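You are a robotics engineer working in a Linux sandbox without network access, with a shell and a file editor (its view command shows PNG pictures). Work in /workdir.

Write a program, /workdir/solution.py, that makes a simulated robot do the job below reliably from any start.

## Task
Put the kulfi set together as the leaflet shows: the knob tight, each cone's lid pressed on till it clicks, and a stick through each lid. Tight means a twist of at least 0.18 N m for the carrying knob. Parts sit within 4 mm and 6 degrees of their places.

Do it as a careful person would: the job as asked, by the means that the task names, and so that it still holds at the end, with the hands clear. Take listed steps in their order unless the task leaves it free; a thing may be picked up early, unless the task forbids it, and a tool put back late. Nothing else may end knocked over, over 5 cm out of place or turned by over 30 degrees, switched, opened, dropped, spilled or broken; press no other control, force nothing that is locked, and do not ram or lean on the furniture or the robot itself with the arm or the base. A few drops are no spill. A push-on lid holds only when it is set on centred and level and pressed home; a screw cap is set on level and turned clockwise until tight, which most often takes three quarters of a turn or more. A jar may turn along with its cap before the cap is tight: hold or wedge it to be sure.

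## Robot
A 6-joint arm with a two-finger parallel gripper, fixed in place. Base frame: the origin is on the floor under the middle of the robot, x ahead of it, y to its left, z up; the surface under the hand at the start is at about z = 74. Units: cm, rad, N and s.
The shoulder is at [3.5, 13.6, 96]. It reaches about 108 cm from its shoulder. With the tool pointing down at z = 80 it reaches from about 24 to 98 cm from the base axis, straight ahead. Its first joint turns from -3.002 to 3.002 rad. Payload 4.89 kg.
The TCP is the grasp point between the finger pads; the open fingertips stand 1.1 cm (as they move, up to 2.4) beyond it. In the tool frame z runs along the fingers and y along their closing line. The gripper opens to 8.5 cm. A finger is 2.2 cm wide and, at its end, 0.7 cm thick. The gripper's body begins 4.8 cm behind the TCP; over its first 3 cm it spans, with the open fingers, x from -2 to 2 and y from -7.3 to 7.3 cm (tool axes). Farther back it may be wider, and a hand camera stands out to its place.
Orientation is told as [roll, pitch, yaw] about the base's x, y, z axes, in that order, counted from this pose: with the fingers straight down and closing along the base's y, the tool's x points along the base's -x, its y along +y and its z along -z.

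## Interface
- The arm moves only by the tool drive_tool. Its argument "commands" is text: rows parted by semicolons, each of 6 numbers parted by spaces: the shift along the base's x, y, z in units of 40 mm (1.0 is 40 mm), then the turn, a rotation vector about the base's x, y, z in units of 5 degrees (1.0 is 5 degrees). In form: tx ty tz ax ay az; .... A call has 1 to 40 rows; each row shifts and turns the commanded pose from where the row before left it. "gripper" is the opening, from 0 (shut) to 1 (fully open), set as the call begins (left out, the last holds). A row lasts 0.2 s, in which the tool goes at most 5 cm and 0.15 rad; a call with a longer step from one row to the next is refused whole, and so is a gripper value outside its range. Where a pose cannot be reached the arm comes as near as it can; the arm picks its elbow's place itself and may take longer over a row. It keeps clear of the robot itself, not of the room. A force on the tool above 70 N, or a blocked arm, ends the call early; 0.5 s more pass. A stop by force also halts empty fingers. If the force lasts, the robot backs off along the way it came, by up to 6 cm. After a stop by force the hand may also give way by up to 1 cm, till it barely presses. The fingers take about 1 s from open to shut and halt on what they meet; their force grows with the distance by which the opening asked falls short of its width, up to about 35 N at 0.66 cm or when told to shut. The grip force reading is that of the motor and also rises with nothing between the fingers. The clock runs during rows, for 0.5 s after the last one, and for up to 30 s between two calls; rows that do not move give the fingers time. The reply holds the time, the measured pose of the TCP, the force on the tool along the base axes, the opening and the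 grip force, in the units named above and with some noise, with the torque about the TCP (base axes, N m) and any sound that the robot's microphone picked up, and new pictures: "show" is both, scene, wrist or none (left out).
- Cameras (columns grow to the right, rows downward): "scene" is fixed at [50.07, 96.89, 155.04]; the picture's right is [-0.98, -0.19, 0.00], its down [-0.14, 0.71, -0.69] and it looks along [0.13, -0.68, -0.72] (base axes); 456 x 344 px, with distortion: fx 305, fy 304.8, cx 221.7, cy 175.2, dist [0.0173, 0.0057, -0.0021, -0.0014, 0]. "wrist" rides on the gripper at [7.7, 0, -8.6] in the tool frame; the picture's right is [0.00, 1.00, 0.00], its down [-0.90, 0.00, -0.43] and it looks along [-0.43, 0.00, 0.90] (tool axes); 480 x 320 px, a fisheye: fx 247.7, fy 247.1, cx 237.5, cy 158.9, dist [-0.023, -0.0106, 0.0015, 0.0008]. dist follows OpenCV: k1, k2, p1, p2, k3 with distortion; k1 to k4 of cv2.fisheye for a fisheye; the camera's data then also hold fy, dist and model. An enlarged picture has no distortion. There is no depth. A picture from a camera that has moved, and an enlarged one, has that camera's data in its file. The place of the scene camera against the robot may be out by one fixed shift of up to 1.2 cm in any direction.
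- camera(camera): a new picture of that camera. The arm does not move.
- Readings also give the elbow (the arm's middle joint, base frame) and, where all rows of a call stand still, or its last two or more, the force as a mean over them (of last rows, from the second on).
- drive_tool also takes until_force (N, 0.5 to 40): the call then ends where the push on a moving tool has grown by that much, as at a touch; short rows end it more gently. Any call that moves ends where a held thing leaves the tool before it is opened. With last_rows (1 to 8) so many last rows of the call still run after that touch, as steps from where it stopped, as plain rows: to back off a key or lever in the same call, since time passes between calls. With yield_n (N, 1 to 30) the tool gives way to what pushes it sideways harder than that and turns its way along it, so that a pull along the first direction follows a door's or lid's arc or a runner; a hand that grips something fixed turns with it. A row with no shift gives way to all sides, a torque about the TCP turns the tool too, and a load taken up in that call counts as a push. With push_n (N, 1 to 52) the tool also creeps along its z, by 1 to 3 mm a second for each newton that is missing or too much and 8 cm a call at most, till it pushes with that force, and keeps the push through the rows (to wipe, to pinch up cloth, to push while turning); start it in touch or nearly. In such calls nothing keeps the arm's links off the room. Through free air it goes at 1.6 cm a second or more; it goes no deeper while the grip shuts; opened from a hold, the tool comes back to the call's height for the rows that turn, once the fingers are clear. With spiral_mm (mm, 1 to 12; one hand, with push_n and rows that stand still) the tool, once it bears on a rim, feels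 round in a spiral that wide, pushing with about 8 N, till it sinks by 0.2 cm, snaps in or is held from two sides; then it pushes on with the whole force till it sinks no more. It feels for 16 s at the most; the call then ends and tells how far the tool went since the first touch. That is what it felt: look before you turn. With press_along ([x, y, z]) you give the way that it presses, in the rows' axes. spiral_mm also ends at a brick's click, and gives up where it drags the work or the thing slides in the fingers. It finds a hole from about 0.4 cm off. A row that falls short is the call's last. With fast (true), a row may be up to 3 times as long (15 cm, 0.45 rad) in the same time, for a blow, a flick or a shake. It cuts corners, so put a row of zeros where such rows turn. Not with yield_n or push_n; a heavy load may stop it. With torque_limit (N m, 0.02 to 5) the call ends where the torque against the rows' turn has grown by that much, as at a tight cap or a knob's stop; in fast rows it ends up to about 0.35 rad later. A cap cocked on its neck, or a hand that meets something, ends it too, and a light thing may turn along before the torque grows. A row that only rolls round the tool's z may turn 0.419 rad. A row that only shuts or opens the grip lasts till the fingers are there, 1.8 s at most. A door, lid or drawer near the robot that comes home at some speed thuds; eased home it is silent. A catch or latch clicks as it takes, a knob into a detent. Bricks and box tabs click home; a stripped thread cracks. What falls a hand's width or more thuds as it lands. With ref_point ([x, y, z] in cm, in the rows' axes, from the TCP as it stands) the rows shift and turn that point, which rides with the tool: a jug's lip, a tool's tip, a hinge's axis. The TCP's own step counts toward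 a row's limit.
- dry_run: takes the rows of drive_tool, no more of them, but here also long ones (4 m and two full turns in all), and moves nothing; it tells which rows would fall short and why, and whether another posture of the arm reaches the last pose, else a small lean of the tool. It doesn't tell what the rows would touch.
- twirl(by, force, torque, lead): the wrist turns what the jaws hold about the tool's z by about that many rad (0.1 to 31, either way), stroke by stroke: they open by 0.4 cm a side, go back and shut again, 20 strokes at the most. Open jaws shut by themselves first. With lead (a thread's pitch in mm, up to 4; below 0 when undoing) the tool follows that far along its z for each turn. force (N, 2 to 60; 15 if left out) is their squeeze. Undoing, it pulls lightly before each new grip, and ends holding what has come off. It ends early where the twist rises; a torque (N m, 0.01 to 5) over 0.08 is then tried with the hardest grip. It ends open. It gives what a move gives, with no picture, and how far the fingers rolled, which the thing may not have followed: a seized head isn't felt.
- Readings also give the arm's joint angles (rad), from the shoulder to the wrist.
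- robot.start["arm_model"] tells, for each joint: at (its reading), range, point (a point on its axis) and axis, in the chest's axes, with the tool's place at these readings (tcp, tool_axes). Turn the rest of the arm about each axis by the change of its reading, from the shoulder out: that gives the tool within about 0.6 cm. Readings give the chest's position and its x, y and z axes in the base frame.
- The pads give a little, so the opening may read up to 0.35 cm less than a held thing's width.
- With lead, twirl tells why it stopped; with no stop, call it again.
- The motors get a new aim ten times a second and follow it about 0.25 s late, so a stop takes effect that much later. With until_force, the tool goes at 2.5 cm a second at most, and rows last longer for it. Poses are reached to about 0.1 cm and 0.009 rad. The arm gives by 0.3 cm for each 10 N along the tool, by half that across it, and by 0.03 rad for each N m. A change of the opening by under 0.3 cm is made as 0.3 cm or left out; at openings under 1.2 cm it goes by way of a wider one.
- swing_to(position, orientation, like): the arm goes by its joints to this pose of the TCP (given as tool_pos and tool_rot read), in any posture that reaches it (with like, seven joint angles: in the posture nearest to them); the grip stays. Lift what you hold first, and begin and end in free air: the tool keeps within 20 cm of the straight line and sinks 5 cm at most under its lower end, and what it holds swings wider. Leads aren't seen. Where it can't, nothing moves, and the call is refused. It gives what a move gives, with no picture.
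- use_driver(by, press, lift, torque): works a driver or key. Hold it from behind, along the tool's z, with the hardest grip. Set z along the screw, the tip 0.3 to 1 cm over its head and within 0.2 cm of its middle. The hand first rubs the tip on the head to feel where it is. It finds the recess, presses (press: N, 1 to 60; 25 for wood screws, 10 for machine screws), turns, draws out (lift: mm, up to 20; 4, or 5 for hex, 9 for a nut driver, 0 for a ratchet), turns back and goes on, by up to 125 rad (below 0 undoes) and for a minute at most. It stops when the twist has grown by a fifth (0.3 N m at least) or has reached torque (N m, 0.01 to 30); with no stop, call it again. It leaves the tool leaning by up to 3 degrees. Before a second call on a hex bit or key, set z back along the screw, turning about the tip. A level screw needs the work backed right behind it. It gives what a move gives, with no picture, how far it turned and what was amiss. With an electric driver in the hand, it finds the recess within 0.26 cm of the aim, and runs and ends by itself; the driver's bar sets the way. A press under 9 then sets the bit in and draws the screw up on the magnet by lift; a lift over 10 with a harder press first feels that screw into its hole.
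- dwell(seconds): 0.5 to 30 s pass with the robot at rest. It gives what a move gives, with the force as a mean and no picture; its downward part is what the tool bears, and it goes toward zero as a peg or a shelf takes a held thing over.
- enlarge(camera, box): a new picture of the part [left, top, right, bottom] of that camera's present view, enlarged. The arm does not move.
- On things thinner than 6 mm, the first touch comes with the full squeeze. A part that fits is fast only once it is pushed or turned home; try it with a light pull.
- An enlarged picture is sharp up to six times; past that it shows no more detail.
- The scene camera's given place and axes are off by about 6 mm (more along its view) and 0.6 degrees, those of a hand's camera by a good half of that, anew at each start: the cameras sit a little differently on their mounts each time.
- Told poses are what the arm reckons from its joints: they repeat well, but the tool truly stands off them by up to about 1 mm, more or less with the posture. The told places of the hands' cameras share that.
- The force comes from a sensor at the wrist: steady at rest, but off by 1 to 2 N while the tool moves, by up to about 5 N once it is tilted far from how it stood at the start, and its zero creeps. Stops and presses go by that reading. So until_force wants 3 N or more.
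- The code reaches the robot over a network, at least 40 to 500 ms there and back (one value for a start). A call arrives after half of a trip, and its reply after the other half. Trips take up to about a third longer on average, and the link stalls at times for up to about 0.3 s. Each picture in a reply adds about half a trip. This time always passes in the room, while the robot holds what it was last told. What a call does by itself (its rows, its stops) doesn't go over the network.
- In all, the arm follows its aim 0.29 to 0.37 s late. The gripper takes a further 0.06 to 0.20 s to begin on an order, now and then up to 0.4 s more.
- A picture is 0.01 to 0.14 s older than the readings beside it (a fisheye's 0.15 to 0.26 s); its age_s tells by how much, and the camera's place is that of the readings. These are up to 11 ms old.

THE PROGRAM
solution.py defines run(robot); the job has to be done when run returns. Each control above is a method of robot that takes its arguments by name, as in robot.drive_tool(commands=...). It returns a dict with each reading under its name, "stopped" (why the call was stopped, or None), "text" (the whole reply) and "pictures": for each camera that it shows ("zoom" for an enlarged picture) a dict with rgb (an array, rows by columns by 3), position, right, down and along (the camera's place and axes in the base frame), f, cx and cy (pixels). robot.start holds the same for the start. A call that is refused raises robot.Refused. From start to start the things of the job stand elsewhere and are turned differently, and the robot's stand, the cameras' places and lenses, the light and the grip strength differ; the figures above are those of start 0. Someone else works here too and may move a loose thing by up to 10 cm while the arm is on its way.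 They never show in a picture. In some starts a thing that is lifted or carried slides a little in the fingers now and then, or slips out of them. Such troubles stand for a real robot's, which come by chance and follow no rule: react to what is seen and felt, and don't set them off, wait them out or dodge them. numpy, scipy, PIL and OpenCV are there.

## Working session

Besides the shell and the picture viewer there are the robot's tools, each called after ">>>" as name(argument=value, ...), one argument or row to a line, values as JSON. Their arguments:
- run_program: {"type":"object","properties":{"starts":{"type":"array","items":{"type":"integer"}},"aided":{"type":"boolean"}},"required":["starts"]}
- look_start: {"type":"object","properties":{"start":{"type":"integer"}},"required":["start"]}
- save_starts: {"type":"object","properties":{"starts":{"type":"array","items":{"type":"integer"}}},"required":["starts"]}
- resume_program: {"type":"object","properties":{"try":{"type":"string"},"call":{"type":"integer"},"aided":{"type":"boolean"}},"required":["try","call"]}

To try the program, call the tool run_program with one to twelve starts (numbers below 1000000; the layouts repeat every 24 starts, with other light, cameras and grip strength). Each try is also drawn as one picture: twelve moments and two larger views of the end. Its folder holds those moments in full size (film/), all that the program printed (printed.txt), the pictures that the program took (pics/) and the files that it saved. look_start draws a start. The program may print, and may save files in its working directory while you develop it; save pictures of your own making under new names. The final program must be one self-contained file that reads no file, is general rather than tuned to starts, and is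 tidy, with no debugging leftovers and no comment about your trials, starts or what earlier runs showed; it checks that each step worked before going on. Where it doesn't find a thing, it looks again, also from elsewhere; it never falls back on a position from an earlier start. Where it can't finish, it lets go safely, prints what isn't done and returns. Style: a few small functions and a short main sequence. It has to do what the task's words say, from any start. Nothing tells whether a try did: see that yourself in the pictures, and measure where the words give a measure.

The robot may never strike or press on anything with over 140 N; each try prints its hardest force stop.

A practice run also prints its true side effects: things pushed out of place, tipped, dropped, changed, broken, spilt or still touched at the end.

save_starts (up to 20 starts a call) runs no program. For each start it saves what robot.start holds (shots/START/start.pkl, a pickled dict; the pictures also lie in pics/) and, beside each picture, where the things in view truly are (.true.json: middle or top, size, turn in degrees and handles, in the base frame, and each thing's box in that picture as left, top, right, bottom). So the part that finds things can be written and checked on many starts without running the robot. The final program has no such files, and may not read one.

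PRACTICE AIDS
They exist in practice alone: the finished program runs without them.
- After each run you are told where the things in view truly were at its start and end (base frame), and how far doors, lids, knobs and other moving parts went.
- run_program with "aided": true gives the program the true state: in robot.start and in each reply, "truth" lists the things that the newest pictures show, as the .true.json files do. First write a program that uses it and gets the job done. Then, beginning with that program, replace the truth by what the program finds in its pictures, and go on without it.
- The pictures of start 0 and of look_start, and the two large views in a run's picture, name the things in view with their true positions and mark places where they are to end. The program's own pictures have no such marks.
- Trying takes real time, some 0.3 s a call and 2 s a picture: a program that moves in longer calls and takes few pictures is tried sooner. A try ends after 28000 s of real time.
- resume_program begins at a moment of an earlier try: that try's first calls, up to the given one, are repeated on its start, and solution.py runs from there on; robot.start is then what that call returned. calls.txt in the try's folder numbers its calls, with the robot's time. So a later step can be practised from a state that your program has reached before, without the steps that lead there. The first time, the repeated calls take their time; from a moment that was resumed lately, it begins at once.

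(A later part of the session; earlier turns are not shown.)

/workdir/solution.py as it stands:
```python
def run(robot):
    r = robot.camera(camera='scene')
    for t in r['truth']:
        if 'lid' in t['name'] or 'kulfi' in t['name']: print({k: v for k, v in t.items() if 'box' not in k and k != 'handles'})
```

```bash
cd /workdir && cat src/d_find.py src/e_plan.py
```

```text
# ---------------------------------------------------------------- finding things on the table

CELL = 0.4
GRID = np.stack(np.meshgrid(np.arange(20, 120, CELL), np.arange(-48, 100, CELL), [0.0], indexing='ij'), -1)[:, :, 0]
# Where the table is looked over from: distance, bearing and outward lean of the hand.
LOOKOUTS = [(36, -0.35, 0), (36, 0.3, 0), (40, 0.95, 0), (60, 0.8, 0), (60, 0.28, 0), (60, -0.25, 0),
            (80, -0.25, 0.17), (80, 0.1, 0.17), (80, 0.45, 0.17), (80, 0.8, 0.17)]


def overhead(views, material, height):
    """A map of the table: how much like a material the pictures are at a height above it."""
    total, weights = 0, 1e-12
    for view in views:
        points = moved(inv(view.camera), GRID + (0, 0, TABLE + height))
        weight = view.shows(points) / norm(points, axis=-1) ** 4
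        total, weights = total + weight * view.likeness(material, points), weights + weight
    return (total / weights).astype(np.float32)


def spots(chart, outline, yaws, allowed, least):
    """The poses on the table, best first, at which a map is filled inside an outline and empty around it."""
    radius = norm(outline[:, :2], axis=1).max()
    half = int((radius + 2.4) / CELL)
    scores = []
    for yaw in yaws:
        inside = np.zeros((2 * half + 1,) * 2, np.uint8)
        corners = np.int32(16 * (moved(turn(z=yaw), outline)[:, 1::-1] / CELL + half))
        cv2.fillConvexPoly(inside, cv2.convexHull(corners), 1, shift=4)
        around = ndimage.binary_dilation(inside, iterations=4) & ~ndimage.binary_dilation(inside)
        scores.append(cv2.filter2D(chart, -1, inside / inside.sum() - 2 * around / around.sum()))
    score, best = np.max(scores, 0) * allowed, np.argmax(scores, 0)
    while score.max() > least:
        cell = np.unravel_index(score.argmax(), score.shape)
        yield shift(*GRID[cell][:2], TABLE) @ turn(z=yaws[best[cell]])
        score[norm(GRID - GRID[cell], axis=-1) < radius + 2] = 0


def covered(things, margin):
    """The cells of the map that lie under some things."""
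    cells = np.zeros(GRID.shape[:2], bool)
    for x, y, _, radius in (cylinder for thing in things for cylinder in thing.cylinders()):
        cells |= np.hypot(GRID[..., 0] - x, GRID[..., 1] - y) < radius + margin
    return cells


class Survey:
    """Pictures of the whole table and what they show."""

    def __init__(self, views):
        self.views = views
        self.bare = overhead(views, 'table', 0)
        labels, _ = ndimage.label(ndimage.binary_opening(self.bare > 0.25, iterations=3))
        largest = labels == np.bincount(labels[labels > 0]).argmax()
        self.top = ndimage.binary_fill_holes(ndimage.binary_closing(largest, iterations=8))
        hull = cv2.convexHull(cv2.findNonZero(np.uint8(largest)))
        self.extent = cv2.fillConvexPoly(np.zeros(largest.shape, np.uint8), hull, 1) > 0
        self.inner = ndimage.binary_erosion(self.extent, iterations=3)

    def walls(self):
        """Cylinders for the walls that may rise behind and beside the table."""
        border = ndimage.binary_dilation(self.extent, iterations=8) & ~ndimage.binary_dilation(self.extent, iterations=7)
        cells = GRID[border & (GRID[..., 0] > 45)][::5]
        return np.c_[cells[:, :2], np.tile((TABLE + 60, 2.0), (len(cells), 1))]

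    def find_leaflet(self):
        """The leaflet, which hides a wide piece of the table's far side."""
        cells = GRID[ndimage.binary_opening(self.extent & ~self.top, np.ones((5, 75)))]
        if not len(cells):
            return []
        front = cells[cells[:, 0] < cells[:, 0].min() + 3]
        guess = shift(front[:, 0].min(), front[:, 1].mean(), TABLE)
        return [Thing(LEAFLET, fit(self.views, LEAFLET, guess, (2, 2, 0, 0, 0, 0.1), spans=(4, 3, *WIDE_SPANS))[0])]

    def find(self, kind, material, height, count, others=(), rest=np.eye(4), least=0.38):
        """The parts of one kind that rest in one way on the table, away from some other things."""
        yaws = np.arange(0, 2 * np.pi, 0.13)[:49 if not upright(rest) else 25 if kind.turns == 2 else 1]
        allowed = ~covered(others, 0.5) & (self.extent if kind.turns == 2 else self.top)
        found = spots(overhead(self.views, material, height), moved(rest, kind.outlines[0]), yaws, allowed, least)
        look = replace(kind, material=material)
        return [fit(self.views, look, pose @ rest, FLAT)[0] for _, pose in zip(range(count), found)]

    def signs(self, view, material, points):
        """How much like a material a picture is at some points, leaving out what is not seen against the table top."""
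        eye = view.camera[:3, 3]
        behind = eye + (points - eye) * (TABLE - eye[2]) / (points[..., 2:] - eye[2])
        cells = np.moveaxis((behind - GRID[0, 0])[..., :2] / CELL, -1, 0)
        points = moved(inv(view.camera), points)
        return ndimage.map_coordinates(self.inner, cells, order=0) * view.shows(points) * view.likeness(material, points)

    def clues(self, kind, known, count=4):
        """The points, best first, around which the most of a part's material is left over by the known things."""
        views = [view.without(known, kind.material) for view in self.views]
        size = np.ptp(kind.outlines[0], axis=0).max() / CELL
        heights, scores = TABLE + np.array([0.3, 2, 4, 6, 8, 10]), []
        for height in heights:
            points = GRID + (0, 0, height)
            weights = [view.shows(local) / norm(local, axis=-1) ** 2 + 1e-12
                       for view in views for local in [moved(inv(view.camera), points)]]
            chart = np.average([self.signs(view, kind.material, points) for view in views], 0, weights) ** 3
            scores.append(ndimage.gaussian_filter(chart, size / 4) - ndimage.gaussian_filter(chart, size / 2))
        score, best = np.max(scores, 0), np.argmax(scores, 0)
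        for _ in range(count):
            cell = np.unravel_index(score.argmax(), score.shape)
            yield GRID[cell] + (0, 0, heights[best[cell]])
            score[norm(GRID - GRID[cell], axis=-1) < size * CELL / 2 + 3] = -1

    def rough_poses(self, views, kind, point, known):
        """The pose near a point in which a part covers the most of its material in some pictures, both ways round."""
        corners, dice = kind.outlines[0], np.random.default_rng(0)
        middle = (corners.min(0) + corners.max(0)) / 2
        one, other = dice.choice(corners - middle, (2, 80))
        body = 0.95 * (one + (other - one) * dice.beta(0.6, 0.6, (80, 1)))
        for hole in kind.outlines[1:]:
            body = body[norm(body + middle - hole.mean(0), axis=1) > 2]
        clean = [view.without(known, kind.material) for view in views]

        def misfit(six):
            points = body @ Rotation.from_euler('ZYZ', six[3:].T).as_matrix().transpose(0, 2, 1) + six[:3].T[:, None]
            cover = 0
            for view in clean:
                flat = moved(inv(view.camera), points)
                flat = flat[..., :2] / flat[..., 2:] * norm(view.camera[:3, 3] - point)
                flat -= flat.mean(1, keepdims=True)
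                area = np.linalg.det(flat.transpose(0, 2, 1) @ flat) ** 0.5
                cover += np.sqrt(self.signs(view, kind.material, points).mean(1) * area ** 0.5)
            return -cover * np.exp(np.minimum(points[..., 2].min(1) - TABLE, 0))

        bounds = [*zip(point[:2] - 4, point[:2] + 4), (TABLE, TABLE + 13), (-4, 4), (0, np.pi), (0, np.pi)]
        six = differential_evolution(misfit, bounds, strategy='randtobest1bin', popsize=30, maxiter=120, tol=0, seed=0,
                                     polish=False, vectorized=True, updating='deferred').x
        return [shift(*six[:3]) @ turn(*Rotation.from_euler('ZYZ', six[3:]).as_rotvec()) @ turn(y=flip) @ shift(*-middle)
                for flip in (0, np.pi)]

    def search(self, views, kind, point, known):
        """The pose of a part that stands or lies in any way near a point, and the share of its outlines that was found."""
        whole = WHOLE[kind]
        poses = self.rough_poses(views, whole, point, known)
        middle = (poses[0][:3, 3] + poses[1][:3, 3]) / 2
        yaw = heading(poses[0]) if kind is RACK else np.arctan2(poses[0][1, 2], poses[0][0, 2])
        guesses = [(whole, pose, ANYHOW) for pose in poses]
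        guesses += [(whole, shift(*middle[:2], TABLE) @ turn(z=yaw + k * np.pi / 4) @ rest, FLAT)
                    for rest in RESTS[kind.name] for k in range(8)]
        guesses += [(STICK_IN_BLOCK, shift(*point[:2], TABLE + 0.5), LEANING) if kind is STICK else (kind, shift(*point[:2], TABLE), FLAT)]

        def best(guesses):
            fits = [(look, *fit(views, look, pose, slack, spans=WIDE_SPANS[1:]), slack) for look, pose, slack in guesses]
            return max(fits, key=lambda result: result[2] + 0.15 * (result[3] is not ANYHOW) + 0.02 * result[1][2, 2])

        look, pose, share, slack = best(guesses)
        if look is WHOLE[STICK]:
            look, pose, share, slack = best((look, pose @ shift(z=along), slack) for along in np.arange(-4.5, 5, 1.5))
        return pose, share

    def free_spot(self, things, near):
        """A bare place within easy reach that has room all round and lies near a pose."""
        room = CELL * ndimage.distance_transform_edt((self.bare > 0.6) & ~covered(things, 1.0))
        room *= abs(np.hypot(GRID[..., 0] - AXIS, GRID[..., 1]) - 58) < 22
        merit = np.minimum(room, 13) - 0.04 * norm(GRID - near[:3, 3] * (1, 1, 0), axis=-1)
        return shift(*GRID[np.unravel_index(merit.argmax(), merit.shape)][:2], TABLE)


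# ---------------------------------------------------------------- choosing how to hold a part

LEANS = np.radians([0, *range(8, 170, 8), -8, -16])
HOVER = 7.0


def hand_balls(tool, width):
    """Balls that enclose the fingers, the hand, its camera and the wrist: x, y, z, radius."""
    tip, half = fingertip(width), width / 2
    balls = [(x, side * (half + 0.35), tip - 0.4, 0.4) for x in (-0.75, 0, 0.75) for side in (-1, 1)]
    balls += [(x, side * (half + 0.7), tip - back, 0.75) for x in (-0.45, 0.45) for side in (-1, 1) for back in (1.3, 2.4, 3.5)]
    balls += [(0, side * (half + 1.2), z, 2.0) for side in (-1, 1) for z in (-3.8, -6.3)]
    balls += [(0, 0, -7, 2.8), (0, 0, -11, 4.2), (0, 0, -15, 4.4), (0, 0, -20, 4.6), (0, 0, -HAND, 6.0),
              (8.4, 0, -10, 2.6), (5.5, 0, -13, 2.0), (-5, 0, -10.5, 2.8)]
    balls = np.array(balls)
    pan, out, up = posture(tool)[:3]
    wrist = moved(shift(AXIS) @ turn(z=pan), [(out, side, up) for side in (-1, 6, SIDE)])
    return np.r_[np.c_[moved(tool, balls[:, :3]), balls[:, 3]], np.c_[wrist, (6.2,) * 3]]


def clearance(tool, width, cylinders):
    """How far the hand stays from some upright cylinders and, but for the fingers, from the table."""
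    balls = hand_balls(tool, width)
    beside = norm(balls[:, None, :2] - cylinders[:, :2], axis=2) - cylinders[:, 3]
    above = balls[:, None, 2] - cylinders[:, 2]
    gaps = np.hypot(np.maximum(beside, 0), np.maximum(above, 0)).min(1, initial=99)
    return (np.minimum(gaps, balls[:, 2] - TABLE + 9 * (balls[:, 3] < 1)) - balls[:, 3]).min()


def best_of(tools, width, cylinders):
    """The merit and the pose of the best hand pose. What clears upright cylinders can also be left straight up."""
    best = -np.inf, None
    for tool in tools:
        tilt = np.arccos(min(-tool[2, 2], 1))
        if tilt < 1.25 and reachable(tool) and reachable(shift(z=HOVER) @ tool):
            room = clearance(tool, width, cylinders)
            merit = min(room, 1.5) - 0.1 * abs(posture(tool)[5]) - tilt * (1.3 + tilt)
            if room > 0.25 and merit > best[0]:
                best = merit, tool
    return best


def alike(kind, pose):
    """All poses in which a part is the same as in this one."""
    return [pose @ turn(z=2 * np.pi * k / kind.turns) for k in range(kind.turns)]


def nearest_alike(kind, pose, other):
    return max(alike(kind, pose), key=lambda each: np.sum(each[:3, :3] * other[:3, :3]))


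def grasps(thing, hold, handle, lean):
    """Hand poses that close across a part's axis and lean from it by an angle."""
    floor = thing.lowest() + hold.floor
    for pose in alike(hold, thing.pose):
        tool = pose @ shift(z=hold.grip) @ handle @ turn(y=-lean) @ DOWN @ shift(z=-hold.pad)
        lowest = moved(tool, [(x, y * hold.width, fingertip(hold.width)) for x in (-1.1, 1.1) for y in (-0.6, 0.6)])[:, 2].min()
        if upright(thing.pose) or abs(tool[2, 1]) < 0.14 + 0.04 * hold.width:
            yield shift(z=max(floor - lowest, 0)) @ tool


def setting_down(hold, held, goals, cylinders):
    """The merit and the best pose of the hand when a held part is at one of some goals."""
    return best_of([pose @ inv(held) for goal in goals for pose in alike(hold, goal)], hold.opening, cylinders)


def choose_grasp(thing, hold, goals, cylinders, leans):
    """The hand pose for taking a part that also lets it be put at one of some goals, or None."""
    best = -np.inf, None
    around = cylinders - np.outer(cylinders[:, 2] < thing.lowest() + 0.6, (0, 0, 0.8, 0))  # what it lies on may be touched
    for handle, lean in product(hold.handles, leans):
        merit, tool = best_of(grasps(thing, hold, handle, lean), hold.opening, around)
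        merit -= 0.1 * abs(handle[2, 3])
        if merit + 1.5 > best[0]:
            merit += setting_down(hold, inv(tool) @ thing.pose, goals, cylinders)[0]
            best = max(best, (merit, tool), key=lambda option: option[0])
    return best[1]


def choose_drag(thing, cylinders):
    """The shift that takes a lying part most into the open, and the pose of the shut hand on top of the part, or None."""
    hold, own = WHOLE[thing.kind], np.array(thing.cylinders())
    outward = turn(z=np.arctan2(thing.pose[1, 3], thing.pose[0, 3] - AXIS))

    def openness(way):
        gaps = [norm(own[:, None, :2] + way[:2] * share - cylinders[:, :2], axis=2) - cylinders[:, 3] for share in (0.3, 0.6, 1)]
        return sum(min(each.min(), 8) for each in gaps) - 0.2 * way @ outward[:, 0]

    way = max((turn(z=k * np.pi / 8) @ (5, 0, 0, 0) for k in range(16)), key=openness)
    tops = [(thing.pose @ shift(z=hold.grip) @ handle)[:3, 3] + (0, 0, hold.width / 2) for handle in hold.handles]
    tools = [shift(*top) @ outward @ turn(y=-lean) @ turn(z=k * np.pi / 6) @ DOWN @ shift(z=-fingertip(0))
             for top in tops for lean in (0, 0.3, 0.6) for k in range(12)]
    return shift(*way[:3]), best_of(tools, 0, np.r_[cylinders, cylinders - way / 2, cylinders - way])[1]
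```

```bash
cd /workdir && cat src/f_job.py; cat mk.py; cat dbg.py
```

```text
# ---------------------------------------------------------------- knowing what is where

CLEAR = TABLE + 17.0  # a level above everything that stands on the table


class Scene:
    """The things on the table and how they are found."""

    def __init__(self, robot):
        self.arm = Arm(robot)
        self.eye = Eye(self.arm)
        self.troubles = Trouble, robot.Refused
        self.base = self.survey = None
        self.leaflet, self.walls = [], np.zeros((0, 4))
        self.loose = None                 # the things that are not fitted yet
        self.fitted = []                  # the kind and the seat of each part that is in its place
        self.hold = self.held = None      # how the part in the hand is held, and its pose in the tool's axes

    def things(self):
        fitted = [Thing(kind, self.base @ seat) for kind, seat in self.fitted]
        return [*self.leaflet, Thing(BASE, self.base), *fitted, *(self.loose or [])]

    def free_seats(self, kind):
        return [seat for seat in SEATS[kind] if not any(seat is taken for _, taken in self.fitted)]

    def in_seat(self, kind, pose, seat):
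        goal = self.base @ seat
        return apart(goal, pose) < 0.9 and abs(goal[2, 3] - pose[2, 3]) < 1.0 and pose[2, 2] > 0.98

    def obstacles(self, but=None):
        return np.r_[[cylinder for thing in self.things() if thing is not but for cylinder in thing.cylinders()], self.walls]

    def travel(self, goal):
        """Takes the hand to a pose, keeping it and its load above everything on the way."""
        hang = 3.0
        if self.hold:
            below = self.arm.tool[2, 3] - moved(self.arm.tool @ self.held, self.hold.outlines[0])[:, 2].min()
            hang = max(hang, below, norm(self.held[:3, 3]) + 1.0)
        self.arm.travel(goal, CLEAR + hang)

    def circle(self, point, radius):
        """Enlarged pictures of a place from four sides."""
        views = []
        frame = shift(*point[:2], TABLE) @ turn(z=np.arctan2(point[1], point[0] - AXIS))
        for spin, back in ((-1.5, 9), (0, 9), (0, -8), (1.5, 9)):
            goals = [raised(frame @ shift(-inward) @ turn(z=spin) @ shift(-back) @ DOWN, TABLE + 25) for inward in range(0, 25, 6)]
            self.travel(next((goal for goal in goals if clearance(goal, 8.5, self.obstacles()) > 2), goals[-1]))
            views.append(self.eye.zoom(np.r_[ring(radius, point[2] - 2, *point[:2]), ring(radius, point[2] + 3, *point[:2])]))
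        return views

    def look_around(self):
        """Looks over the whole table and finds the base and, with an empty hand, every loose part."""
        views = []
        if not self.hold:
            self.arm.move(raised(self.arm.aim, CLEAR + 3))
            self.arm.grip(8.5)
        for distance, bearing, lean in LOOKOUTS:
            self.travel(shift(AXIS) @ turn(z=bearing) @ shift(distance, 0, TABLE + 34) @ turn(y=-lean) @ DOWN)
            views.append(self.eye.wide())
        if self.eye.table_colour is None:
            self.eye.table_colour = np.median([view.picture['rgb'][40:190, 120:360] for view in views[:6]], (0, 1, 2))
        self.survey = Survey(views)
        self.leaflet, self.walls = self.survey.find_leaflet(), self.survey.walls()
        close = self.find_base()
        if not self.hold:
            doubtful = self.find_standing()
            for kind in SEATS:
                for _ in range(len(self.free_seats(kind)) - sum(thing.kind is kind for thing in self.loose)):
                    self.hunt(kind, close, doubtful)

    def find_base(self):
        """Finds the base, by the rack once that is on it. Gives the close pictures that it took."""
        kind, seat = (RACK, SEATS[RACK][0]) if self.fitted else (BASE, np.eye(4))
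        found = self.survey.find(kind, kind.material, moved(seat, kind.outlines[0])[:, 2].max(), 1, rest=seat, least=0.05)
        if self.base is None:
            if not found:
                raise Trouble('the base is not to be seen')
            self.base = self.eye.calibrate(found[0])
            return []
        for guess in found + [self.base @ seat]:
            views = self.circle(guess[:3, 3] + (0, 0, 6), 12)
            pose, share = fit(views, kind, guess, FLAT, spans=WIDE_SPANS[1:])
            if share > 0.25:
                self.base = nearest_alike(kind, pose, self.base) @ inv(seat)
                break
        return views

    def find_standing(self):
        """Finds the parts that stand on the table. Those that are new in their places are given back as doubtful."""
        before, self.loose = self.loose, []

        def find(kind, material, height, **how):
            poses = self.survey.find(kind, material, height, len(self.free_seats(kind)), self.things(), **how)
            self.loose += [Thing(kind, pose) for pose in poses]

        find(RACK, 'teal', 4.0)
        find(LID, 'orange', 1.0, least=0.3)
        blocks = [(block, [fit(self.survey.views, STICK_IN_BLOCK, block @ shift(x, y, 0.5), LEANING) for x, y in SOCKETS])
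                  for block in self.survey.find(BLOCK, 'wood', 2.5, 3, self.things(), least=0.15)]
        if blocks:
            block, fits = max(blocks, key=lambda each: sum(share for _, share in each[1] if share > 0.3))
            fits = sorted(fits, key=lambda result: -result[1])[:len(self.free_seats(STICK))]
            self.loose += [Thing(BLOCK, block)] + [Thing(STICK, stood_up(pose)) for pose, share in fits if share > 0.3]
        find(CONE, 'dark', 8.2)
        find(KNOB, 'dark', 1.8)
        doubtful = [thing for thing in self.loose if before is not None and thing.kind is not BLOCK and not any(
            old.kind is thing.kind and old.stands() and apart(old.pose, thing.pose) < 1.5 for old in before)]
        self.loose = [thing for thing in self.loose if thing not in doubtful]
        return doubtful

    def hunt(self, kind, close, doubtful):
        """Looks for a part that has fallen or was moved: in a free seat, where one seemed to stand, then anywhere."""
        for seat in self.free_seats(kind) if close else []:
            pose, share = fit(close, STICK_IN_LID if kind is STICK else kind, self.base @ seat, FREE)
            if share > 0.5 and self.in_seat(kind, pose, seat) and all(apart(pose, thing.pose) > 1 for thing in self.loose):
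                return self.loose.append(Thing(kind, pose))
        whole, best = WHOLE[kind], (None, 0.4)
        points = [moved(thing.pose, (0, 0, whole.outlines[0][:, 2].max() / 2)) for thing in doubtful if thing.kind is kind]
        for point in points[:1] + list(self.survey.clues(whole, self.things() + doubtful)):
            views = self.circle(point, np.ptp(whole.outlines[0], axis=0).max() / 2 + 3.5)
            best = max(best, self.survey.search(views, kind, point, self.things()), key=lambda result: result[1])
            if best[1] > 0.55:
                break
        if points:
            doubtful.remove(next(thing for thing in doubtful if thing.kind is kind))
        if best[0] is not None:
            self.loose.append(Thing(kind, best[0]))


def stood_up(pose):
    """The pose of a stick that leans in its hole, if it stood upright."""
    return shift(*moved(pose, (0, 0, 1.5))[:2], TABLE + 0.5) @ turn(z=heading(pose))


# ---------------------------------------------------------------- taking a part and setting it down

class Job(Scene):
    """The steps that all parts have in common."""

    def free_spot(self):
        return self.survey.free_spot(self.things(), self.base)

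    def resting_places(self, kind):
        """The poses of a part that stands in a free place, and those of one that lies there."""
        spot = self.free_spot()
        return [[spot @ turn(z=k * np.pi / 4) @ rest for k in range(1 if upright(rest) and kind.turns > 2 else 8)]
                for rest in RESTS[kind.name][:2]]

    def hover(self, tool, width):
        """Takes the empty hand to above a pose."""
        self.arm.move(raised(self.arm.aim, CLEAR + 3))
        if abs(self.arm.width - width) > 0.3:
            self.arm.grip(width)
        self.travel(shift(z=HOVER) @ tool)

    def descend(self, tool):
        self.arm.move(shift(z=HOVER - 1) @ tool)
        self.arm.feel(tool, force=6.0, step=0.5)
        if self.arm.tool[2, 3] > tool[2, 3] + 0.6:
            raise Trouble('the hand met something on its way down')

    def measure(self, thing, hold):
        """The pose of a loose part, from close by."""
        if hold is STICK and thing.stands():
            leans = [thing.pose @ shift(z=1.5) @ turn(x, y) @ shift(z=-1.5) for x, y in product((-0.06, 0, 0.06), repeat=2)]
            return stood_up(self.eye.measure(STICK_IN_BLOCK, thing.pose, LEANING, least=0.6, others=leans))
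        return self.eye.measure(hold, thing.pose, FLAT, least=0.45 if thing.stands() else 0.2)

    def pick(self, thing, hold, tool):
        """Takes a part with a hand pose, after looking from above and again just before the fingers close."""
        arm, offset = self.arm, inv(thing.pose) @ tool
        self.loose.remove(thing)
        self.hover(tool, hold.opening)
        thing.pose = self.measure(thing, hold)
        tool = thing.pose @ offset
        self.descend(tool)
        pose = self.measure(thing, hold)
        if apart(pose @ offset, tool) > (0.6 if thing.stands() else 1.5):
            raise Trouble('it has moved')
        arm.grip(0)
        self.hold, self.held = hold, inv(arm.tool) @ pose
        if not hold.width * 0.5 < arm.width < hold.width + 0.6:
            self.let_go()
            raise Trouble('the fingers did not close on it')
        arm.move(shift(z=4) @ tool, step=1.5)

    def check_hold(self):
        if not self.hold or self.arm.width < self.hold.width * 0.5:
            self.hold = None
            raise Trouble('it is not in the fingers')

    def let_go(self):
        self.hold = None
        self.arm.grip(self.arm.width + 1.2)

    def fetch(self, kind, goal):
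        """Takes a fallen part of a kind, else the nearest. One that cannot go straight to its goal is set down in a free place."""
        for thing in sorted((thing for thing in self.loose if thing.kind is kind),
                            key=lambda thing: (thing.stands(), apart(thing.pose, shift(AXIS)))):
            cylinders = self.obstacles(but=thing)
            holds = [kind, WHOLE[kind]] if upright(thing.pose) else [WHOLE[kind]]
            if kind in holds or kind is STICK:
                tool = choose_grasp(thing, kind, [goal], cylinders, LEANS[:1] if kind is KNOB else LEANS)
                if tool is not None:
                    return self.pick(thing, kind, tool)
            for goals, hold in product(self.resting_places(kind), holds):
                tool = choose_grasp(thing, hold, goals, cylinders, LEANS)
                if tool is not None:
                    self.pick(thing, hold, tool)
                    pose = self.put_down()
                    return self.loose.append(Thing(kind, pose)) if upright(pose) else self.look_around()
            if not thing.stands() and self.drag(thing):
                return self.look_around()
        raise Trouble('none is in sight and in reach')

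    def drag(self, thing):
        """Draws a lying part into the open with the fingertips on top of it. Tells whether there was room for that."""
        way, tool = choose_drag(thing, self.obstacles(but=thing))
        if tool is not None:
            self.hover(tool, 0)
            self.arm.move(shift(z=1.5) @ tool)
            self.arm.feel(shift(z=-0.8) @ tool)
            self.arm.feel(way @ shift(z=-0.15) @ self.arm.aim, force=15.0)
            self.arm.withdraw(HOVER)
        return tool is not None

    def carry(self, goals, height):
        """Brings the held part to a height above one of some goals, and gives that goal."""
        tool = setting_down(self.hold, self.held, goals, self.obstacles())[1]
        if tool is None:
            raise Trouble('there is no room to put it')
        self.travel(shift(z=height) @ tool)
        self.check_hold()
        return tool @ self.held

    def inspect(self):
        """Sees how the held part lies in the fingers."""
        slacks = (SWINGING,) if self.hold is STICK else (FLAT, FREE)
        self.held = inv(self.arm.tool) @ self.eye.measure(self.hold, self.arm.tool @ self.held, *slacks)

    def sight(self, kind, pose, least=0.3):
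        """Measures a fitted part, past the one in the fingers."""
        aim = self.arm.aim
        if aim[2, 2] > -0.93:
            self.travel(shift(*pose[:2, 3], aim[2, 3] + 3) @ turn(z=heading(aim @ DOWN)) @ DOWN)
        return self.eye.measure(kind, pose, FLAT, least=least)

    def check_base(self):
        """Finds the base anew by the rack on it."""
        self.base = self.sight(RACK, self.base @ SEATS[RACK][0], least=0.2) @ inv(SEATS[RACK][0])

    def lower(self, goal, free, caught=np.inf):
        """Sets the held part straight down on its goal, by touch from a height on. Gives how far above it it stopped.

        Where it is caught higher than it should be, it is eased in by a light push, and then by feeling round.
        """
        arm = self.arm
        tool = nearest_alike(self.hold, goal, arm.tool @ self.held) @ inv(self.held)
        arm.move(shift(z=max(arm.tool[2, 3] - tool[2, 3], free + 1.5)) @ tool, shift(z=free + 0.5) @ tool, step=2.0)
        arm.aim = arm.tool  # so that the next move takes out what the arm fell short
        arm.move(shift(z=free) @ tool)
        touched = arm.feel(shift(z=-1.5) @ tool)
        if arm.tool[2, 3] - tool[2, 3] > caught:
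            arm.feel(shift(z=-1.0) @ tool, force=8.0, step=0.2)
        if arm.tool[2, 3] - tool[2, 3] > caught:
            arm.spiral()
        self.check_hold()
        if not touched:
            raise Trouble('it met nothing')
        return arm.tool[2, 3] - tool[2, 3]

    def resting_goals(self):
        """The poses in which the held part can be set down in a free place, upright if it can be."""
        return next((goals for goals in self.resting_places(self.hold)
                     if setting_down(self.hold, self.held, goals, self.obstacles())[1] is not None), [])

    def put_down(self):
        """Sets the held part on the table. Gives its pose."""
        goal = self.carry(self.resting_goals(), 4.5)
        with suppress(Trouble):
            self.inspect()
        self.lower(goal, 3.0)
        self.let_go()
        self.arm.withdraw(HOVER)
        return goal

    def confirm(self, kind, seat):
        """Draws the hand back and checks that a part is in its place."""
        goal = self.base @ seat
        self.arm.withdraw(HOVER)
        pose = self.eye.measure(STICK_IN_LID if kind is STICK else kind, goal, LEANING if kind is STICK else FLAT, FREE)
        if not self.in_seat(kind, pose, seat) or abs(goal[2, 3] - pose[2, 3]) > 0.45:
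            raise Trouble('it is not in its place')
        self.fitted.append((kind, seat))
        self.arm.sounds = ''

    def recover(self, thorough):
        """Backs off after a trouble. Unless it is to be thorough, a part still in the hand gets another try as it is."""
< truncated lines 301-312 >
...s still in the hand, and takes the hand out of the way."""
        with suppress(*self.troubles):
            if self.hold:
                self.put_down()
        with suppress(*self.troubles):
            if self.hold:
                low = self.free_spot() @ shift(z=3.0) @ DOWN
                self.travel(shift(z=15) @ low)
                self.arm.feel(low)
                self.let_go()
            self.arm.move(raised(self.arm.aim, TABLE + 34))


# ---------------------------------------------------------------- the leaflet's steps

def place_rack(job, seat):
    goal = job.carry([job.base @ seat], 11.5)
    job.inspect()
    if job.lower(goal, 8.0, caught=2.2) > 2.2:
        raise Trouble('it did not go down the post')
    job.let_go()


def place_knob(job, seat):
    job.carry([job.base @ seat], 6.0)
    job.inspect()
    job.check_base()
    if not 0.3 < job.lower(job.base @ seat, 2.8, caught=1.0) < 1.0:
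        raise Trouble('it did not go onto the thread')


def tighten_knob(job, seat):
    arm = job.arm
    if not job.hold:
        tool = choose_grasp(Thing(KNOB, job.base @ seat @ shift(z=0.4)), KNOB, [job.base @ seat], job.obstacles(), LEANS[:1])
        job.hover(tool, KNOB.opening)
        job.descend(tool)
    job.hold = None
    for _ in range(5):
        arm.read(arm.robot.twirl(by=31, lead=1.25, torque=0.27))
        arm.aim = arm.tool
        if 'rose to the torque' in arm.reply['text']:
            return
    raise Trouble('it does not get tight')


def place_cone(job, seat):
    job.carry([job.base @ seat], 9.5)
    job.inspect()
    job.check_base()
    if job.lower(job.base @ seat, 6.0) > 1.8:
        raise Trouble('it did not go into its hole')
    job.let_go()


def place_lid(job, seat):
    job.carry([job.base @ seat], 13.0)
    job.inspect()
    goal = job.sight(CONE, job.base @ seat @ shift(z=-7.4)) @ shift(z=7.4)
    for twist in (0, 0.11, -0.06, 0.05):  # a lid that catches on the rim is lifted and set on anew
        height = job.lower(goal @ turn(z=twist), 1.5, caught=0.7)
        if height < 0.3:
            break
    if height > 0.7:
        raise Trouble('it did not go onto its cone')
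    job.hold = None
    job.arm.grip(2.3)


def press_lid(job, seat):
    """Presses a lid home with a fingertip on each side of its boss."""
    arm = job.arm
    presses = alike(LID, job.base @ seat @ shift(z=1.1 + fingertip(2.3)))
    press = max(presses, key=lambda pose: (pose @ DOWN)[:3, 0] @ arm.tool[:3, 0]) @ DOWN
    job.hover(press, 2.3)
    lid = job.eye.measure(LID, job.base @ seat @ shift(z=0.15), FLAT, FREE)
    press[:2, 3] = lid[:2, 3]
    arm.move(shift(z=1.5) @ press)
    for _ in range(2):
        arm.feel(shift(z=-0.3) @ press, step=0.15)
    if arm.tool[2, 3] > press[2, 3] + 0.33 and 'snap' not in arm.sounds:
        arm.move(shift(z=0.2) @ arm.aim)
        arm.grip(0)
        job.hold, job.held = LID, inv(arm.tool) @ shift(*lid[:2, 3], arm.tool[2, 3] - 3.7) @ turn(z=heading(lid))
        raise Trouble('it sits askew')
    unloaded = arm.force[2]
    while 'snap' not in arm.sounds:
        if arm.force[2] - unloaded > 46 or arm.aim[2, 3] < press[2, 3] - 3.2:
            raise Trouble('it did not click')
        arm.drive(arm.path([shift(z=-0.25) @ arm.aim], 0.13))


def place_stick(job, seat):
    arm = job.arm
    spot = job.carry([job.free_spot()], 5.0)
    slid = job.lower(spot, 3.5)  # the table shows how far the stick has slid in the fingers
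    job.held = job.held @ shift(z=-slid)
    arm.move(shift(z=1.5) @ arm.aim)
    job.inspect()
    job.carry([job.base @ seat], 14.5)
    goal = job.sight(LID, job.base @ seat @ shift(z=7.0)) @ shift(z=-7.0)
    for offset in (0, 0.5, -0.5, 1.0, -1.0):
        across = turn(z=heading(arm.tool @ DOWN)) @ (offset, 0, 0, 0)  # the camera is least sure along its line of sight
        if job.lower(shift(*across[:3]) @ goal, 12.0) < 3.0:
            return job.let_go()
        arm.move(shift(z=4.0) @ arm.aim)
    raise Trouble('it did not go through its lid')


STEPS = [(RACK, place_rack, None), (KNOB, place_knob, tighten_knob), (CONE, place_cone, None),
         (LID, place_lid, press_lid), (STICK, place_stick, None)]


def install(job, kind, place, fasten):
    """Fits one more part of a kind. One that was found in a seat already is only fastened there."""
    found = [(thing, seat) for thing in job.loose for seat in job.free_seats(kind)
             if thing.kind is kind and job.in_seat(kind, thing.pose, seat)]
    if found and not job.hold:
        thing, seat = found[0]
        job.loose.remove(thing)
        job.hover(grasp_over(job, thing), kind.opening)
    else:
        seat = job.free_seats(kind)[0]
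        for _ in range(4):
            if not job.hold:
                job.fetch(kind, job.base @ seat)
        job.check_hold()
        place(job, seat)
    if fasten:
        fasten(job, seat)
    job.confirm(kind, seat)


def grasp_over(job, thing):
    return shift(*moved(thing.pose, (0, 0, thing.kind.grip))) @ turn(z=posture(job.base @ DOWN)[0]) @ DOWN


def persist(job, kind, place, fasten):
    """Tries to fit a part until it is in its place."""
    for attempt in range(8):
        try:
            if attempt or job.loose is None:
                job.recover(thorough=attempt % 3 == 0)
            return install(job, kind, place, fasten)
        except job.troubles as trouble:
            print(f'{kind.name}: {trouble}')
    raise Trouble(f'a {kind.name} could not be fitted')


def run(robot):
    job = Job(robot)
    try:
        for kind, place, fasten in STEPS:
            while job.free_seats(kind):
                persist(job, kind, place, fasten)
        print('The kulfi set is put together.')
    except Trouble as trouble:
        print(f'Not done: {trouble}.')
    job.leave()
# python3 mk.py [extra python]             -> dev build
# python3 mk.py RUNDIR:CALL[:python] ...   -> dev build that resumes with the state known at one of those calls
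import sys,glob,pickle,re,numpy as np
src=''.join(open(f).read() for f in sorted(glob.glob('src/*.py')))+open('dbg.py').read()
for arg in sys.argv[1:]:
    if not re.match(r'\d+_start',arg): src+=arg+'\n'; continue
    d,call,*extra=arg.split(':',2); call=int(call); L=pickle.load(open(f'runs/{d}/log.pkl','rb')); S=L.get('states') or {}
    names=['rack','knob']+['cone']*6+['lid']*6+['stick']*6
    if S and 'loose' in next(iter(S.values())): st=dict(S[max(k for k in S if k<=call)])
    else:
        n=max([0]+[k for k,v in S.items() if v['call']<=call]); s0=L['surveys'][0]
        st=dict(S[n]) if n else dict(base=s0['base'],mount=s0['mount'],table=s0['table'])
        st['fitted']=[(k,names[:i].count(k)) for i,k in enumerate(names[:n])]; loose=[]
        for l in open(f'runs/{d}/events.txt'):
            w=l.split()
            if int(w[0][1:])>call: break
            if w[2]=='SURVEY': loose=[({x[0]:x for x in names+['block']}[m[0]],float(m[1]),float(m[2])) for m in re.findall(r'(\w)\*?\((-?\d+),(-?\d+)\)',l)]
            if w[2]=='pick': x,y,_=map(float,w[4].split(',')); loose=[t for t in loose if not(t[0]==w[3] and np.hypot(t[1]-x,t[2]-y)<1.5)]
        st['loose']=[(k,np.array([[1,0,0,x],[0,1,0,y],[0,0,1,74],[0,0,0,1.]])) for k,x,y in loose]
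    st['call']=call; st['extra']=''.join(extra)
    st['at']=[c[3]['tool_pos'] for c in L['calls'] if c[0]<=call][-1]
    plain=lambda o: o.round(6).tolist() if isinstance(o,np.ndarray) else [plain(x) for x in o] if isinstance(o,(list,tuple)) else o
    src+='_RESUMES.append('+repr({k:plain(v) for k,v in st.items()})+')\n'
open('solution.py','w').write(src); compile(src,'s','exec')


# ================================================================ dev logging
import pickle, time as _time, traceback, builtins
_LOG = []; _EV = []; _J = {}; _CALLS = []; _RESUMES = []; _DROPS = {}; _STOP_AFTER = 99
np.set_printoptions(precision=2, suppress=True, linewidth=200)
def _f(a, n=2): return ','.join(f'{x:.{n}f}' for x in np.ravel(a))
def _ev(*a):
    _EV.append(f"[{_J.get('n', 0)} t{_J['job'].arm.reply['time_s'] if 'job' in _J else 0:.0f}] " + ' '.join(str(x) for x in a))
def _vname(k): return [n for n, v in globals().items() if v is k][0] if k in SEATS or k in (BASE, BLOCK, LEAFLET, STICK_IN_BLOCK, STICK_IN_LID) else f'WHOLE[{k.name.upper()}]'
def _pack(v):
    p = dict(v.picture); p['rgb'] = cv2.imencode('.jpg', p['rgb'], [1, 96, cv2.IMWRITE_JPEG_SAMPLING_FACTOR, cv2.IMWRITE_JPEG_SAMPLING_FACTOR_444])[1]
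    return dict(pic=p, tool=v.tool, width=v.width, mount=v.eye.mount, table=v.eye.table_colour)
class _Robot:
    def __init__(s, r):
        s._r = r; s.start = r.start; s.Refused = r.Refused
        if not r.start.get('pictures', {}).get('wrist'): s.start = dict(r.start, pictures=s.camera(camera='wrist')['pictures'])
    def __getattr__(s, k):
        f = getattr(s._r, k)
        def g(**a):
            _J['n'] = _J.get('n', 0) + 1
            r = f(**a)
            if 'tool_pos' in r: _CALLS.append((_J['n'], k, {x: y for x, y in a.items() if x != 'commands'}, {x: r.get(x) for x in ('time_s', 'tool_pos', 'tool_rot', 'ft_force', 'width', 'stopped', 'heard')}))
            if k == 'twirl': _ev('twirl', _f(r['tool_pos']), _f(r['torque']), r['text'].split('\n')[-1][:70])
            elif k == 'drive_tool' and (r['stopped'] or r.get('heard')):
                why = r['stopped'] or ''
                _ev('touch' if 'as was asked' in why else 'SPIRAL' if 'spiral_mm' in a else 'left' if 'left the tool' in why and r['width'] > 1 else 'STOP' if why else 'sound', _f(r['tool_pos']), _f(r['ft_force'], 0), r['width'], r.get('heard') or '', '' if 'as was asked' in why else why[11:65])
            return r
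        return g
_fit = fit
def fit(*a, **k):
    r = _fit(*a, **k); _J.setdefault('fits', []).append(r); _J['view'] = a[0][0]; return r
_measure = Eye.measure
def _m(self, kind, guess, *slacks, **k):
    _J['fits'] = []
    try: return _measure(self, kind, guess, *slacks, **k)
    finally:
        if _J['fits']:
            fits = _J['fits']; per = len(fits) // len(slacks); best = int(np.argmax([s - 0.08 * (i // per) for i, (_, s) in enumerate(fits)]))
            pose, share = fits[best]; v = _J['view']; piv = shift(z=kind.grip if kind is not STICK else 0)
            g = gap(inv(v.tool) @ guess @ piv, inv(v.tool) @ pose @ piv); tag = traceback.extract_stack()[-2].name
            _ev(f'#{len(_LOG)} {tag} {kind.name} q={share:.2f}' + ('F' if best >= per else ''), _f(pose[:3, 3]), 'd', _f(g[:3]), _f(np.degrees(g[3:]), 0))
            _LOG.append(dict(_pack(v), kind=kind.name, var=_vname(kind), material=kind.material, guess=guess, pose=pose, share=share, slacks=slacks, tag=tag, call=_J['n']))
Eye.measure = _m
def _things(L): return [(t.kind.name, t.pose) for t in L]
_search = Survey.search
def _s(self, views, kind, point, known):
    r = _search(self, views, kind, point, known)
    _J.setdefault('hunts', []).append(dict(views=[_pack(v) for v in views], kind=kind.name, point=point, known=_things(known), result=r, survey=len(_J.get('surveys', []))))
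    _ev('HUNT', len(_J['hunts']) - 1, kind.name, _f(point, 1), f'q={r[1]:.2f}', _f(r[0][:3, 3], 1), 'axis', _f(r[0][:3, 2])); return r
Survey.search = _s
def _state(self): _J.setdefault('states', {})[_J['n']] = dict(base=self.base, mount=self.eye.mount, table=self.eye.table_colour, n=len(self.fitted), loose=_things(self.loose or []), fitted=[(k.name, [s is x for x in SEATS[k]].index(True)) for k, s in self.fitted])
_look = Scene.look_around
def _l(self):
    old = self.survey
    try: _look(self)
    finally:
        if self.survey is not old:
            _J.setdefault('surveys', []).append(dict(views=[dict(pic=v.picture, tool=v.tool, width=v.width) for v in self.survey.views], mount=self.eye.mount, table=self.eye.table_colour, base=self.base, fitted=[(k.name, s) for k, s in self.fitted], loose=_things(self.loose or [])))
            _ev('SURVEY', ' '.join(f"{t.kind.name[0]}{'' if t.stands() else '*'}({t.pose[0, 3]:.0f},{t.pose[1, 3]:.0f})" for t in self.loose or [])); _state(self)
Scene.look_around = _l
_pick = Job.pick
def _p(self, thing, hold, tool):
    _ev('pick', _vname(hold), _f(thing.pose[:3, 3], 1), 'tilt', round(float(np.degrees(np.arccos(-tool[2, 2].clip(-1, 1))))), 'spin', posture(tool)[5].round(1), 'room', round(clearance(tool, hold.opening, self.obstacles(thing)), 1))
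    try: _pick(self, thing, hold, tool); _ev('width', self.arm.width)
    finally: _state(self)
    _J['picks'] = _J.get('picks', 0) + 1
    if _J['picks'] in _DROPS: _DROPS[_J['picks']](self)
Job.pick = _p
def _drop(dx, dy, z=None, tilt=0, absolute=False):
    def f(job):
        at = shift(dx, dy, TABLE) if absolute else job.base @ shift(dx, dy)
        hang = job.arm.tool[2, 3] - (job.arm.tool @ job.held)[2, 3]
        job.travel(shift(*at[:2, 3], TABLE + (z or 17) + hang) @ turn(z=heading(job.arm.aim @ DOWN)) @ turn(y=-tilt) @ DOWN)
        job.arm.grip(job.arm.width + 2); job.arm.drive([], rest=8); job.hold = None; _ev('DROPPED', _f(job.arm.tool[:3, 3], 1)); raise Trouble('dropped on purpose')
    return f
_drag = Job.drag
def _dr(self, thing):
    r = _drag(self, thing); _ev('PRINT drag', thing.kind.name, _f(thing.pose[:3, 3], 1), r, _f(self.arm.tool[:3, 3], 1)); return r
Job.drag = _dr
_lower = Job.lower
def _lo(self, goal, *a, **k):
    r = _lower(self, goal, *a, **k); _ev('lowered', self.hold.name if goal[2, 3] > TABLE + 0.9 and upright(goal) else 'table', f'{r:.2f}', 'off', _f((self.arm.tool @ self.held)[:2, 3] - goal[:2, 3])); return r
Job.lower = _lo
_conf = Job.confirm
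def _cf(self, kind, seat):
    _conf(self, kind, seat); _ev('FITTED', len(self.fitted)); _state(self)
    if len(self.fitted) >= _STOP_AFTER: raise SystemExit
Job.confirm = _cf
_init = Scene.__init__
def _i(self, robot):
    _init(self, robot); _J['job'] = self
    if _RESUMES and robot.start['time_s'] > 5:
        _RESUME = min(_RESUMES, key=lambda r: norm(np.array(r['at']) - self.arm.tool[:3, 3])); exec(_RESUME['extra'], globals())
        K = {k.name: k for k in (*SEATS, BLOCK)}; A = np.array
        self.base, self.eye.mount, self.eye.table_colour = A(_RESUME['base']), A(_RESUME['mount']), A(_RESUME['table'])
        self.fitted = [(K[n], SEATS[K[n]][i]) for n, i in _RESUME['fitted']]
        self.loose = [Thing(K[n], A(p)) for n, p in _RESUME['loose']]; _J['n'] = _RESUME['call'] + _J.get('n', 0)
        self.recover(True)
Scene.__init__ = _i
def print(*a): _ev('PRINT', *a); builtins.print(*[str(x)[:60] for x in a])
_run = run
def run(robot):
    t0 = _time.time()
    try: _run(_Robot(robot))
    except SystemExit: pass
    except Exception: _ev(traceback.format_exc()); builtins.print(traceback.format_exc()[-300:])
    finally:
        _ev('real', round(_time.time() - t0)); open('events.txt', 'w').write('\n'.join(_EV) + '\n')
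        pickle.dump(dict(log=_LOG, surveys=_J.get('surveys'), calls=_CALLS, states=_J.get('states'), hunts=_J.get('hunts')), open('log.pkl', 'wb'))
```

```bash
cd /workdir && sed -n 296,318p src/f_job.py; cat ev.py; python3 ev.py 031 | tail -60; python3 mk.py 031_start83:63:_STOP_AFTER=2 031_start79:382 031_start84:1004 && tail -c 600 solution.py
```

```text
        self.fitted.append((kind, seat))
        self.arm.sounds = ''

    def recover(self, thorough):
        """Backs off after a trouble. Unless it is to be thorough, a part still in the hand gets another try as it is."""
        self.arm.drive([], rest=3)
        if self.hold and self.arm.width < self.hold.width * 0.5:
            self.hold = None
        if self.hold in SEATS and not thorough:
            return
        if self.hold and self.resting_goals():
            self.put_down()
        self.arm.withdraw(2.0)
        self.look_around()

    def leave(self):
        """Sets down whatever is still in the hand, and takes the hand out of the way."""
        with suppress(*self.troubles):
            if self.hold:
                self.put_down()
        with suppress(*self.troubles):
            if self.hold:
                low = self.free_spot() @ shift(z=3.0) @ DOWN
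# python3 ev.py RUN : anomalies of each start ; ev.py RUN START from to : raw events by call number
import sys,glob,re
run=sys.argv[1]
if len(sys.argv)>2:
    for l in open(glob.glob(f'/workdir/runs/{run}_start{sys.argv[2]}/events.txt')[0]):
        m=re.match(r'\[(\d+) ',l)
        if not m or int(sys.argv[3])<=int(m[1])<=int(sys.argv[4]): print(l.rstrip()[:230])
    sys.exit()
NOM={'rack':(-.2,.25),'knob':(.6,1),'cone':(-.2,.2),'lid':(0,.55),'stick':(-.25,.25),'table':(-.3,.3)}
for f in sorted(glob.glob(f'/workdir/runs/{run}*/events.txt'),key=lambda f:(f.split('/')[-2][:3],int(f.split('start')[1].split('/')[0]))):
    print('==',f.split('/')[-2]); n=0
    for l in open(f):
        w=l.split(); show=False
        if not l.startswith('['): show=True
        elif w[2]=='SURVEY':
            n+=1; c=''.join(sorted(x.split('(')[0] for x in w[3:])); show=n>1 or c!='bcccccckllllllrssssss'
            l=' '.join(w[:3])+' '+''.join(x[0] for x in w[3:])+' '+' '.join(x for x in w[3:] if '*' in x)
        elif w[2] in('PRINT','STOP','SPIRAL','HUNT','DROPPED','Traceback'): show='put together' not in l or print('  OK',w[1]) 
        elif w[2]=='sound': show=w[-1]!='snap'
        elif w[2]=='lowered': show=not NOM[w[3]][0]<float(w[4])<NOM[w[3]][1]
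        elif w[2]=='pick': show=int(w[6])>24 or 'WHOLE' in w[3]
        elif w[2][0]=='#':
            d=[abs(float(x)) for x in w[8].split(',')]; q=float(w[5][2:6])
            show=('F' in w[5] and w[3]!='press_lid') or q<(.5 if w[4]!='rack' else .3) or max(d)>(.9 if w[4]=='stick' else .5 if w[3]=='measure' else .35)
        if show and w[2:3]==['HUNT'] and float(w[6][2:])<.33: show=False
        if show and 'left the tool' in l and w[2]=='PRINT': show=False
        if show and w[2:3]==['STOP']: l=l.split('row')[0]+('LEFT' if 'left the' in l else l.split('row')[-1][:40])
        if show: print(' ',l.rstrip()[:170])
  [686 t1621] SURVEY bsss s*(49,37)
  [686 t1621] pick STICK 49.0,36.5,74.2 tilt 42 spin 2.6 room 3.3
  [709 t1690] lowered stick 0.27 off -0.01,-0.07
  OK t1808]
== 031_start87
  [47 t121] #2 inspect rack q=0.92F 54.17,18.32,85.73 d -0.12,-0.03,0.77 -0,1,-0
  [57 t149] #4 measure knob q=0.98 74.11,47.68,74.00 d 0.52,0.28,0.00 -0,0,0
  [63 t161] STOP 62.68,26.67,95.35 0,0,-0 0.0 thud, thud LEFT
  [103 t279] HUNT 0 knob 55.1,40.3,75.6 q=0.92 56.5,39.7,75.5 axis -0.52,0.85,0.00
  [103 t279] SURVEY llllllbsssssscccccck k*(56,40)
  [103 t279] pick WHOLE[KNOB] 56.5,39.7,75.5 tilt 50 spin 1.2 room 2.6
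  [114 t314] #8 inspect knob q=0.78F 36.61,38.45,78.73 d -0.43,-0.02,-0.05 -0,3,0
  [158 t441] HUNT 1 knob 35.9,38.1,75.6 q=0.95 36.2,38.2,74.0 axis 0.00,0.00,1.00
  [158 t441] SURVEY llllllbsssssscccccck
  [175 t481] SPIRAL 54.01,18.40,86.97 2,0,0 3.04  row 1: it sank and bears again, or is held from two si
  [227 t781] #26 inspect cone q=0.98 58.48,11.57,84.52 d -0.50,0.01,0.00 0,0,0
  [231 t792] lowered cone 0.34 off -0.01,-0.07
  [267 t878] lowered cone 0.28 off -0.08,-0.04
  OK t1693]
== 031_start89
  [37 t80] pick WHOLE[RACK] 78.9,73.6,74.0 tilt 24 spin -0.6 room 5.1
  [92 t215] HUNT 0 rack 58.3,60.1,78.1 q=0.96 58.3,60.3,74.0 axis 0.00,0.00,1.00
  [92 t215] SURVEY llllllbsssssscccccckr
  [126 t286] SPIRAL 78.24,29.64,87.01 1,-0,0 3.08  row 1: it sank and bears again, or is held from two si
  [195 t586] STOP 84.18,1.35,100.04 0,-0,0 0.6 thud LEFT
  [235 t681] HUNT 1 cone 82.0,-4.0,76.0 q=0.82 84.1,0.2,75.2 axis -0.45,-0.89,0.10
  [235 t681] SURVEY llllllbssssssccc c*(84,0)
  [235 t681] pick WHOLE[CONE] 84.1,0.2,75.2 tilt 44 spin -1.5 room 2.6
  [247 t717] #31 inspect cone q=0.15 51.98,27.22,78.54 d 0.98,-0.04,-0.81 0,-0,0
  [307 t862] HUNT 4 cone 79.6,57.2,74.3 q=0.33 74.7,50.5,75.2 axis 0.47,0.88,0.10
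  [323 t904] SURVEY llllllbsssssscc
  [359 t980] PRINT cone: none is in sight and in reach
  [432 t1159] SURVEY llllllbssssss
  [432 t1159] PRINT cone: none is in sight and in reach
  [505 t1343] SURVEY llllllbssssss
  [505 t1343] PRINT cone: none is in sight and in reach
  [554 t1465] HUNT 18 cone 76.4,50.8,76.0 q=0.35 73.2,47.8,76.6 axis 0.42,0.86,0.28
  [578 t1526] SURVEY llllllbssssss
  [578 t1526] PRINT cone: none is in sight and in reach
  [651 t1709] SURVEY llllllbssssss
  [651 t1709] PRINT cone: none is in sight and in reach
  [692 t1810] HUNT 27 cone 53.0,27.5,78.1 q=0.67 53.1,27.6,74.0 axis 0.00,0.00,1.00
  [692 t1810] SURVEY llllllbssssssc
  [776 t1979] STOP 71.00,-4.37,81.57 0,-1,0 0.0  LEFT
  [824 t2091] HUNT 28 lid 71.0,-4.4,75.0 q=1.00 71.0,-4.3,74.0 axis 0.00,0.00,1.00
  [824 t2091] SURVEY lllbssssssl
  [931 t2292] STOP 84.33,34.68,86.68 -1,-0,4 2.37   9: the force on the tool passed its lim
  [934 t2299] PRINT lid: it sits askew
  [937 t2303] #84 inspect lid q=1.00 83.31,34.37,95.45 d 0.81,0.00,-0.00 0,0,2
  [938 t2303] #85 sight cone q=0.79 83.64,34.40,75.00 d 0.50,-0.08,-0.00 -0,-0,-0
  [952 t2345] PRINT lid: it sits askew
  [955 t2349] #87 inspect lid q=1.00F 84.09,34.72,95.38 d 0.14,0.13,0.08 -1,-5,0
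  [1076 t2606] STOP 77.18,56.41,91.66 -0,-1,2 0.0  LEFT
  [1125 t2723] HUNT 29 stick 77.1,56.5,79.2 q=0.57 77.2,56.5,78.6 axis 0.05,0.00,1.00
  [1125 t2723] SURVEY bss s*(77,56)
  [1134 t2745] PRINT stick: the fingers did not close on it
  [1183 t2861] HUNT 30 stick 77.2,56.7,79.2 q=0.70 77.1,56.5,77.0 axis 0.06,-0.01,1.00
  [1183 t2861] SURVEY bss s*(77,57)
  [1196 t2896] lowered table 2.51 off 0.02,0.01
  OK t2976]
 0.0, 36.176373], [0.0, 0.0, 1.0, 74.5], [0.0, 0.0, 0.0, 1.0]]], ['stick', [[0.38261, -0.92391, 0.0, 81.108962], [0.92391, 0.38261, 0.0, 32.816867], [0.0, 0.0, 1.0, 74.5], [0.0, 0.0, 0.0, 1.0]]], ['stick', [[0.38261, -0.92391, 0.0, 79.08004], [0.92391, 0.38261, 0.0, 38.167402], [0.0, 0.0, 1.0, 74.5], [0.0, 0.0, 0.0, 1.0]]]], 'fitted': [['rack', 0], ['knob', 0], ['cone', 0], ['cone', 1], ['cone', 2], ['cone', 3], ['cone', 4], ['cone', 5], ['lid', 0], ['lid', 1], ['lid', 2], ['lid', 3], ['lid', 4], ['lid', 5], ['stick', 0], ['stick', 1]], 'call': 1004, 'extra': '', 'at': [77.53, 34.01, 91.69]})
```

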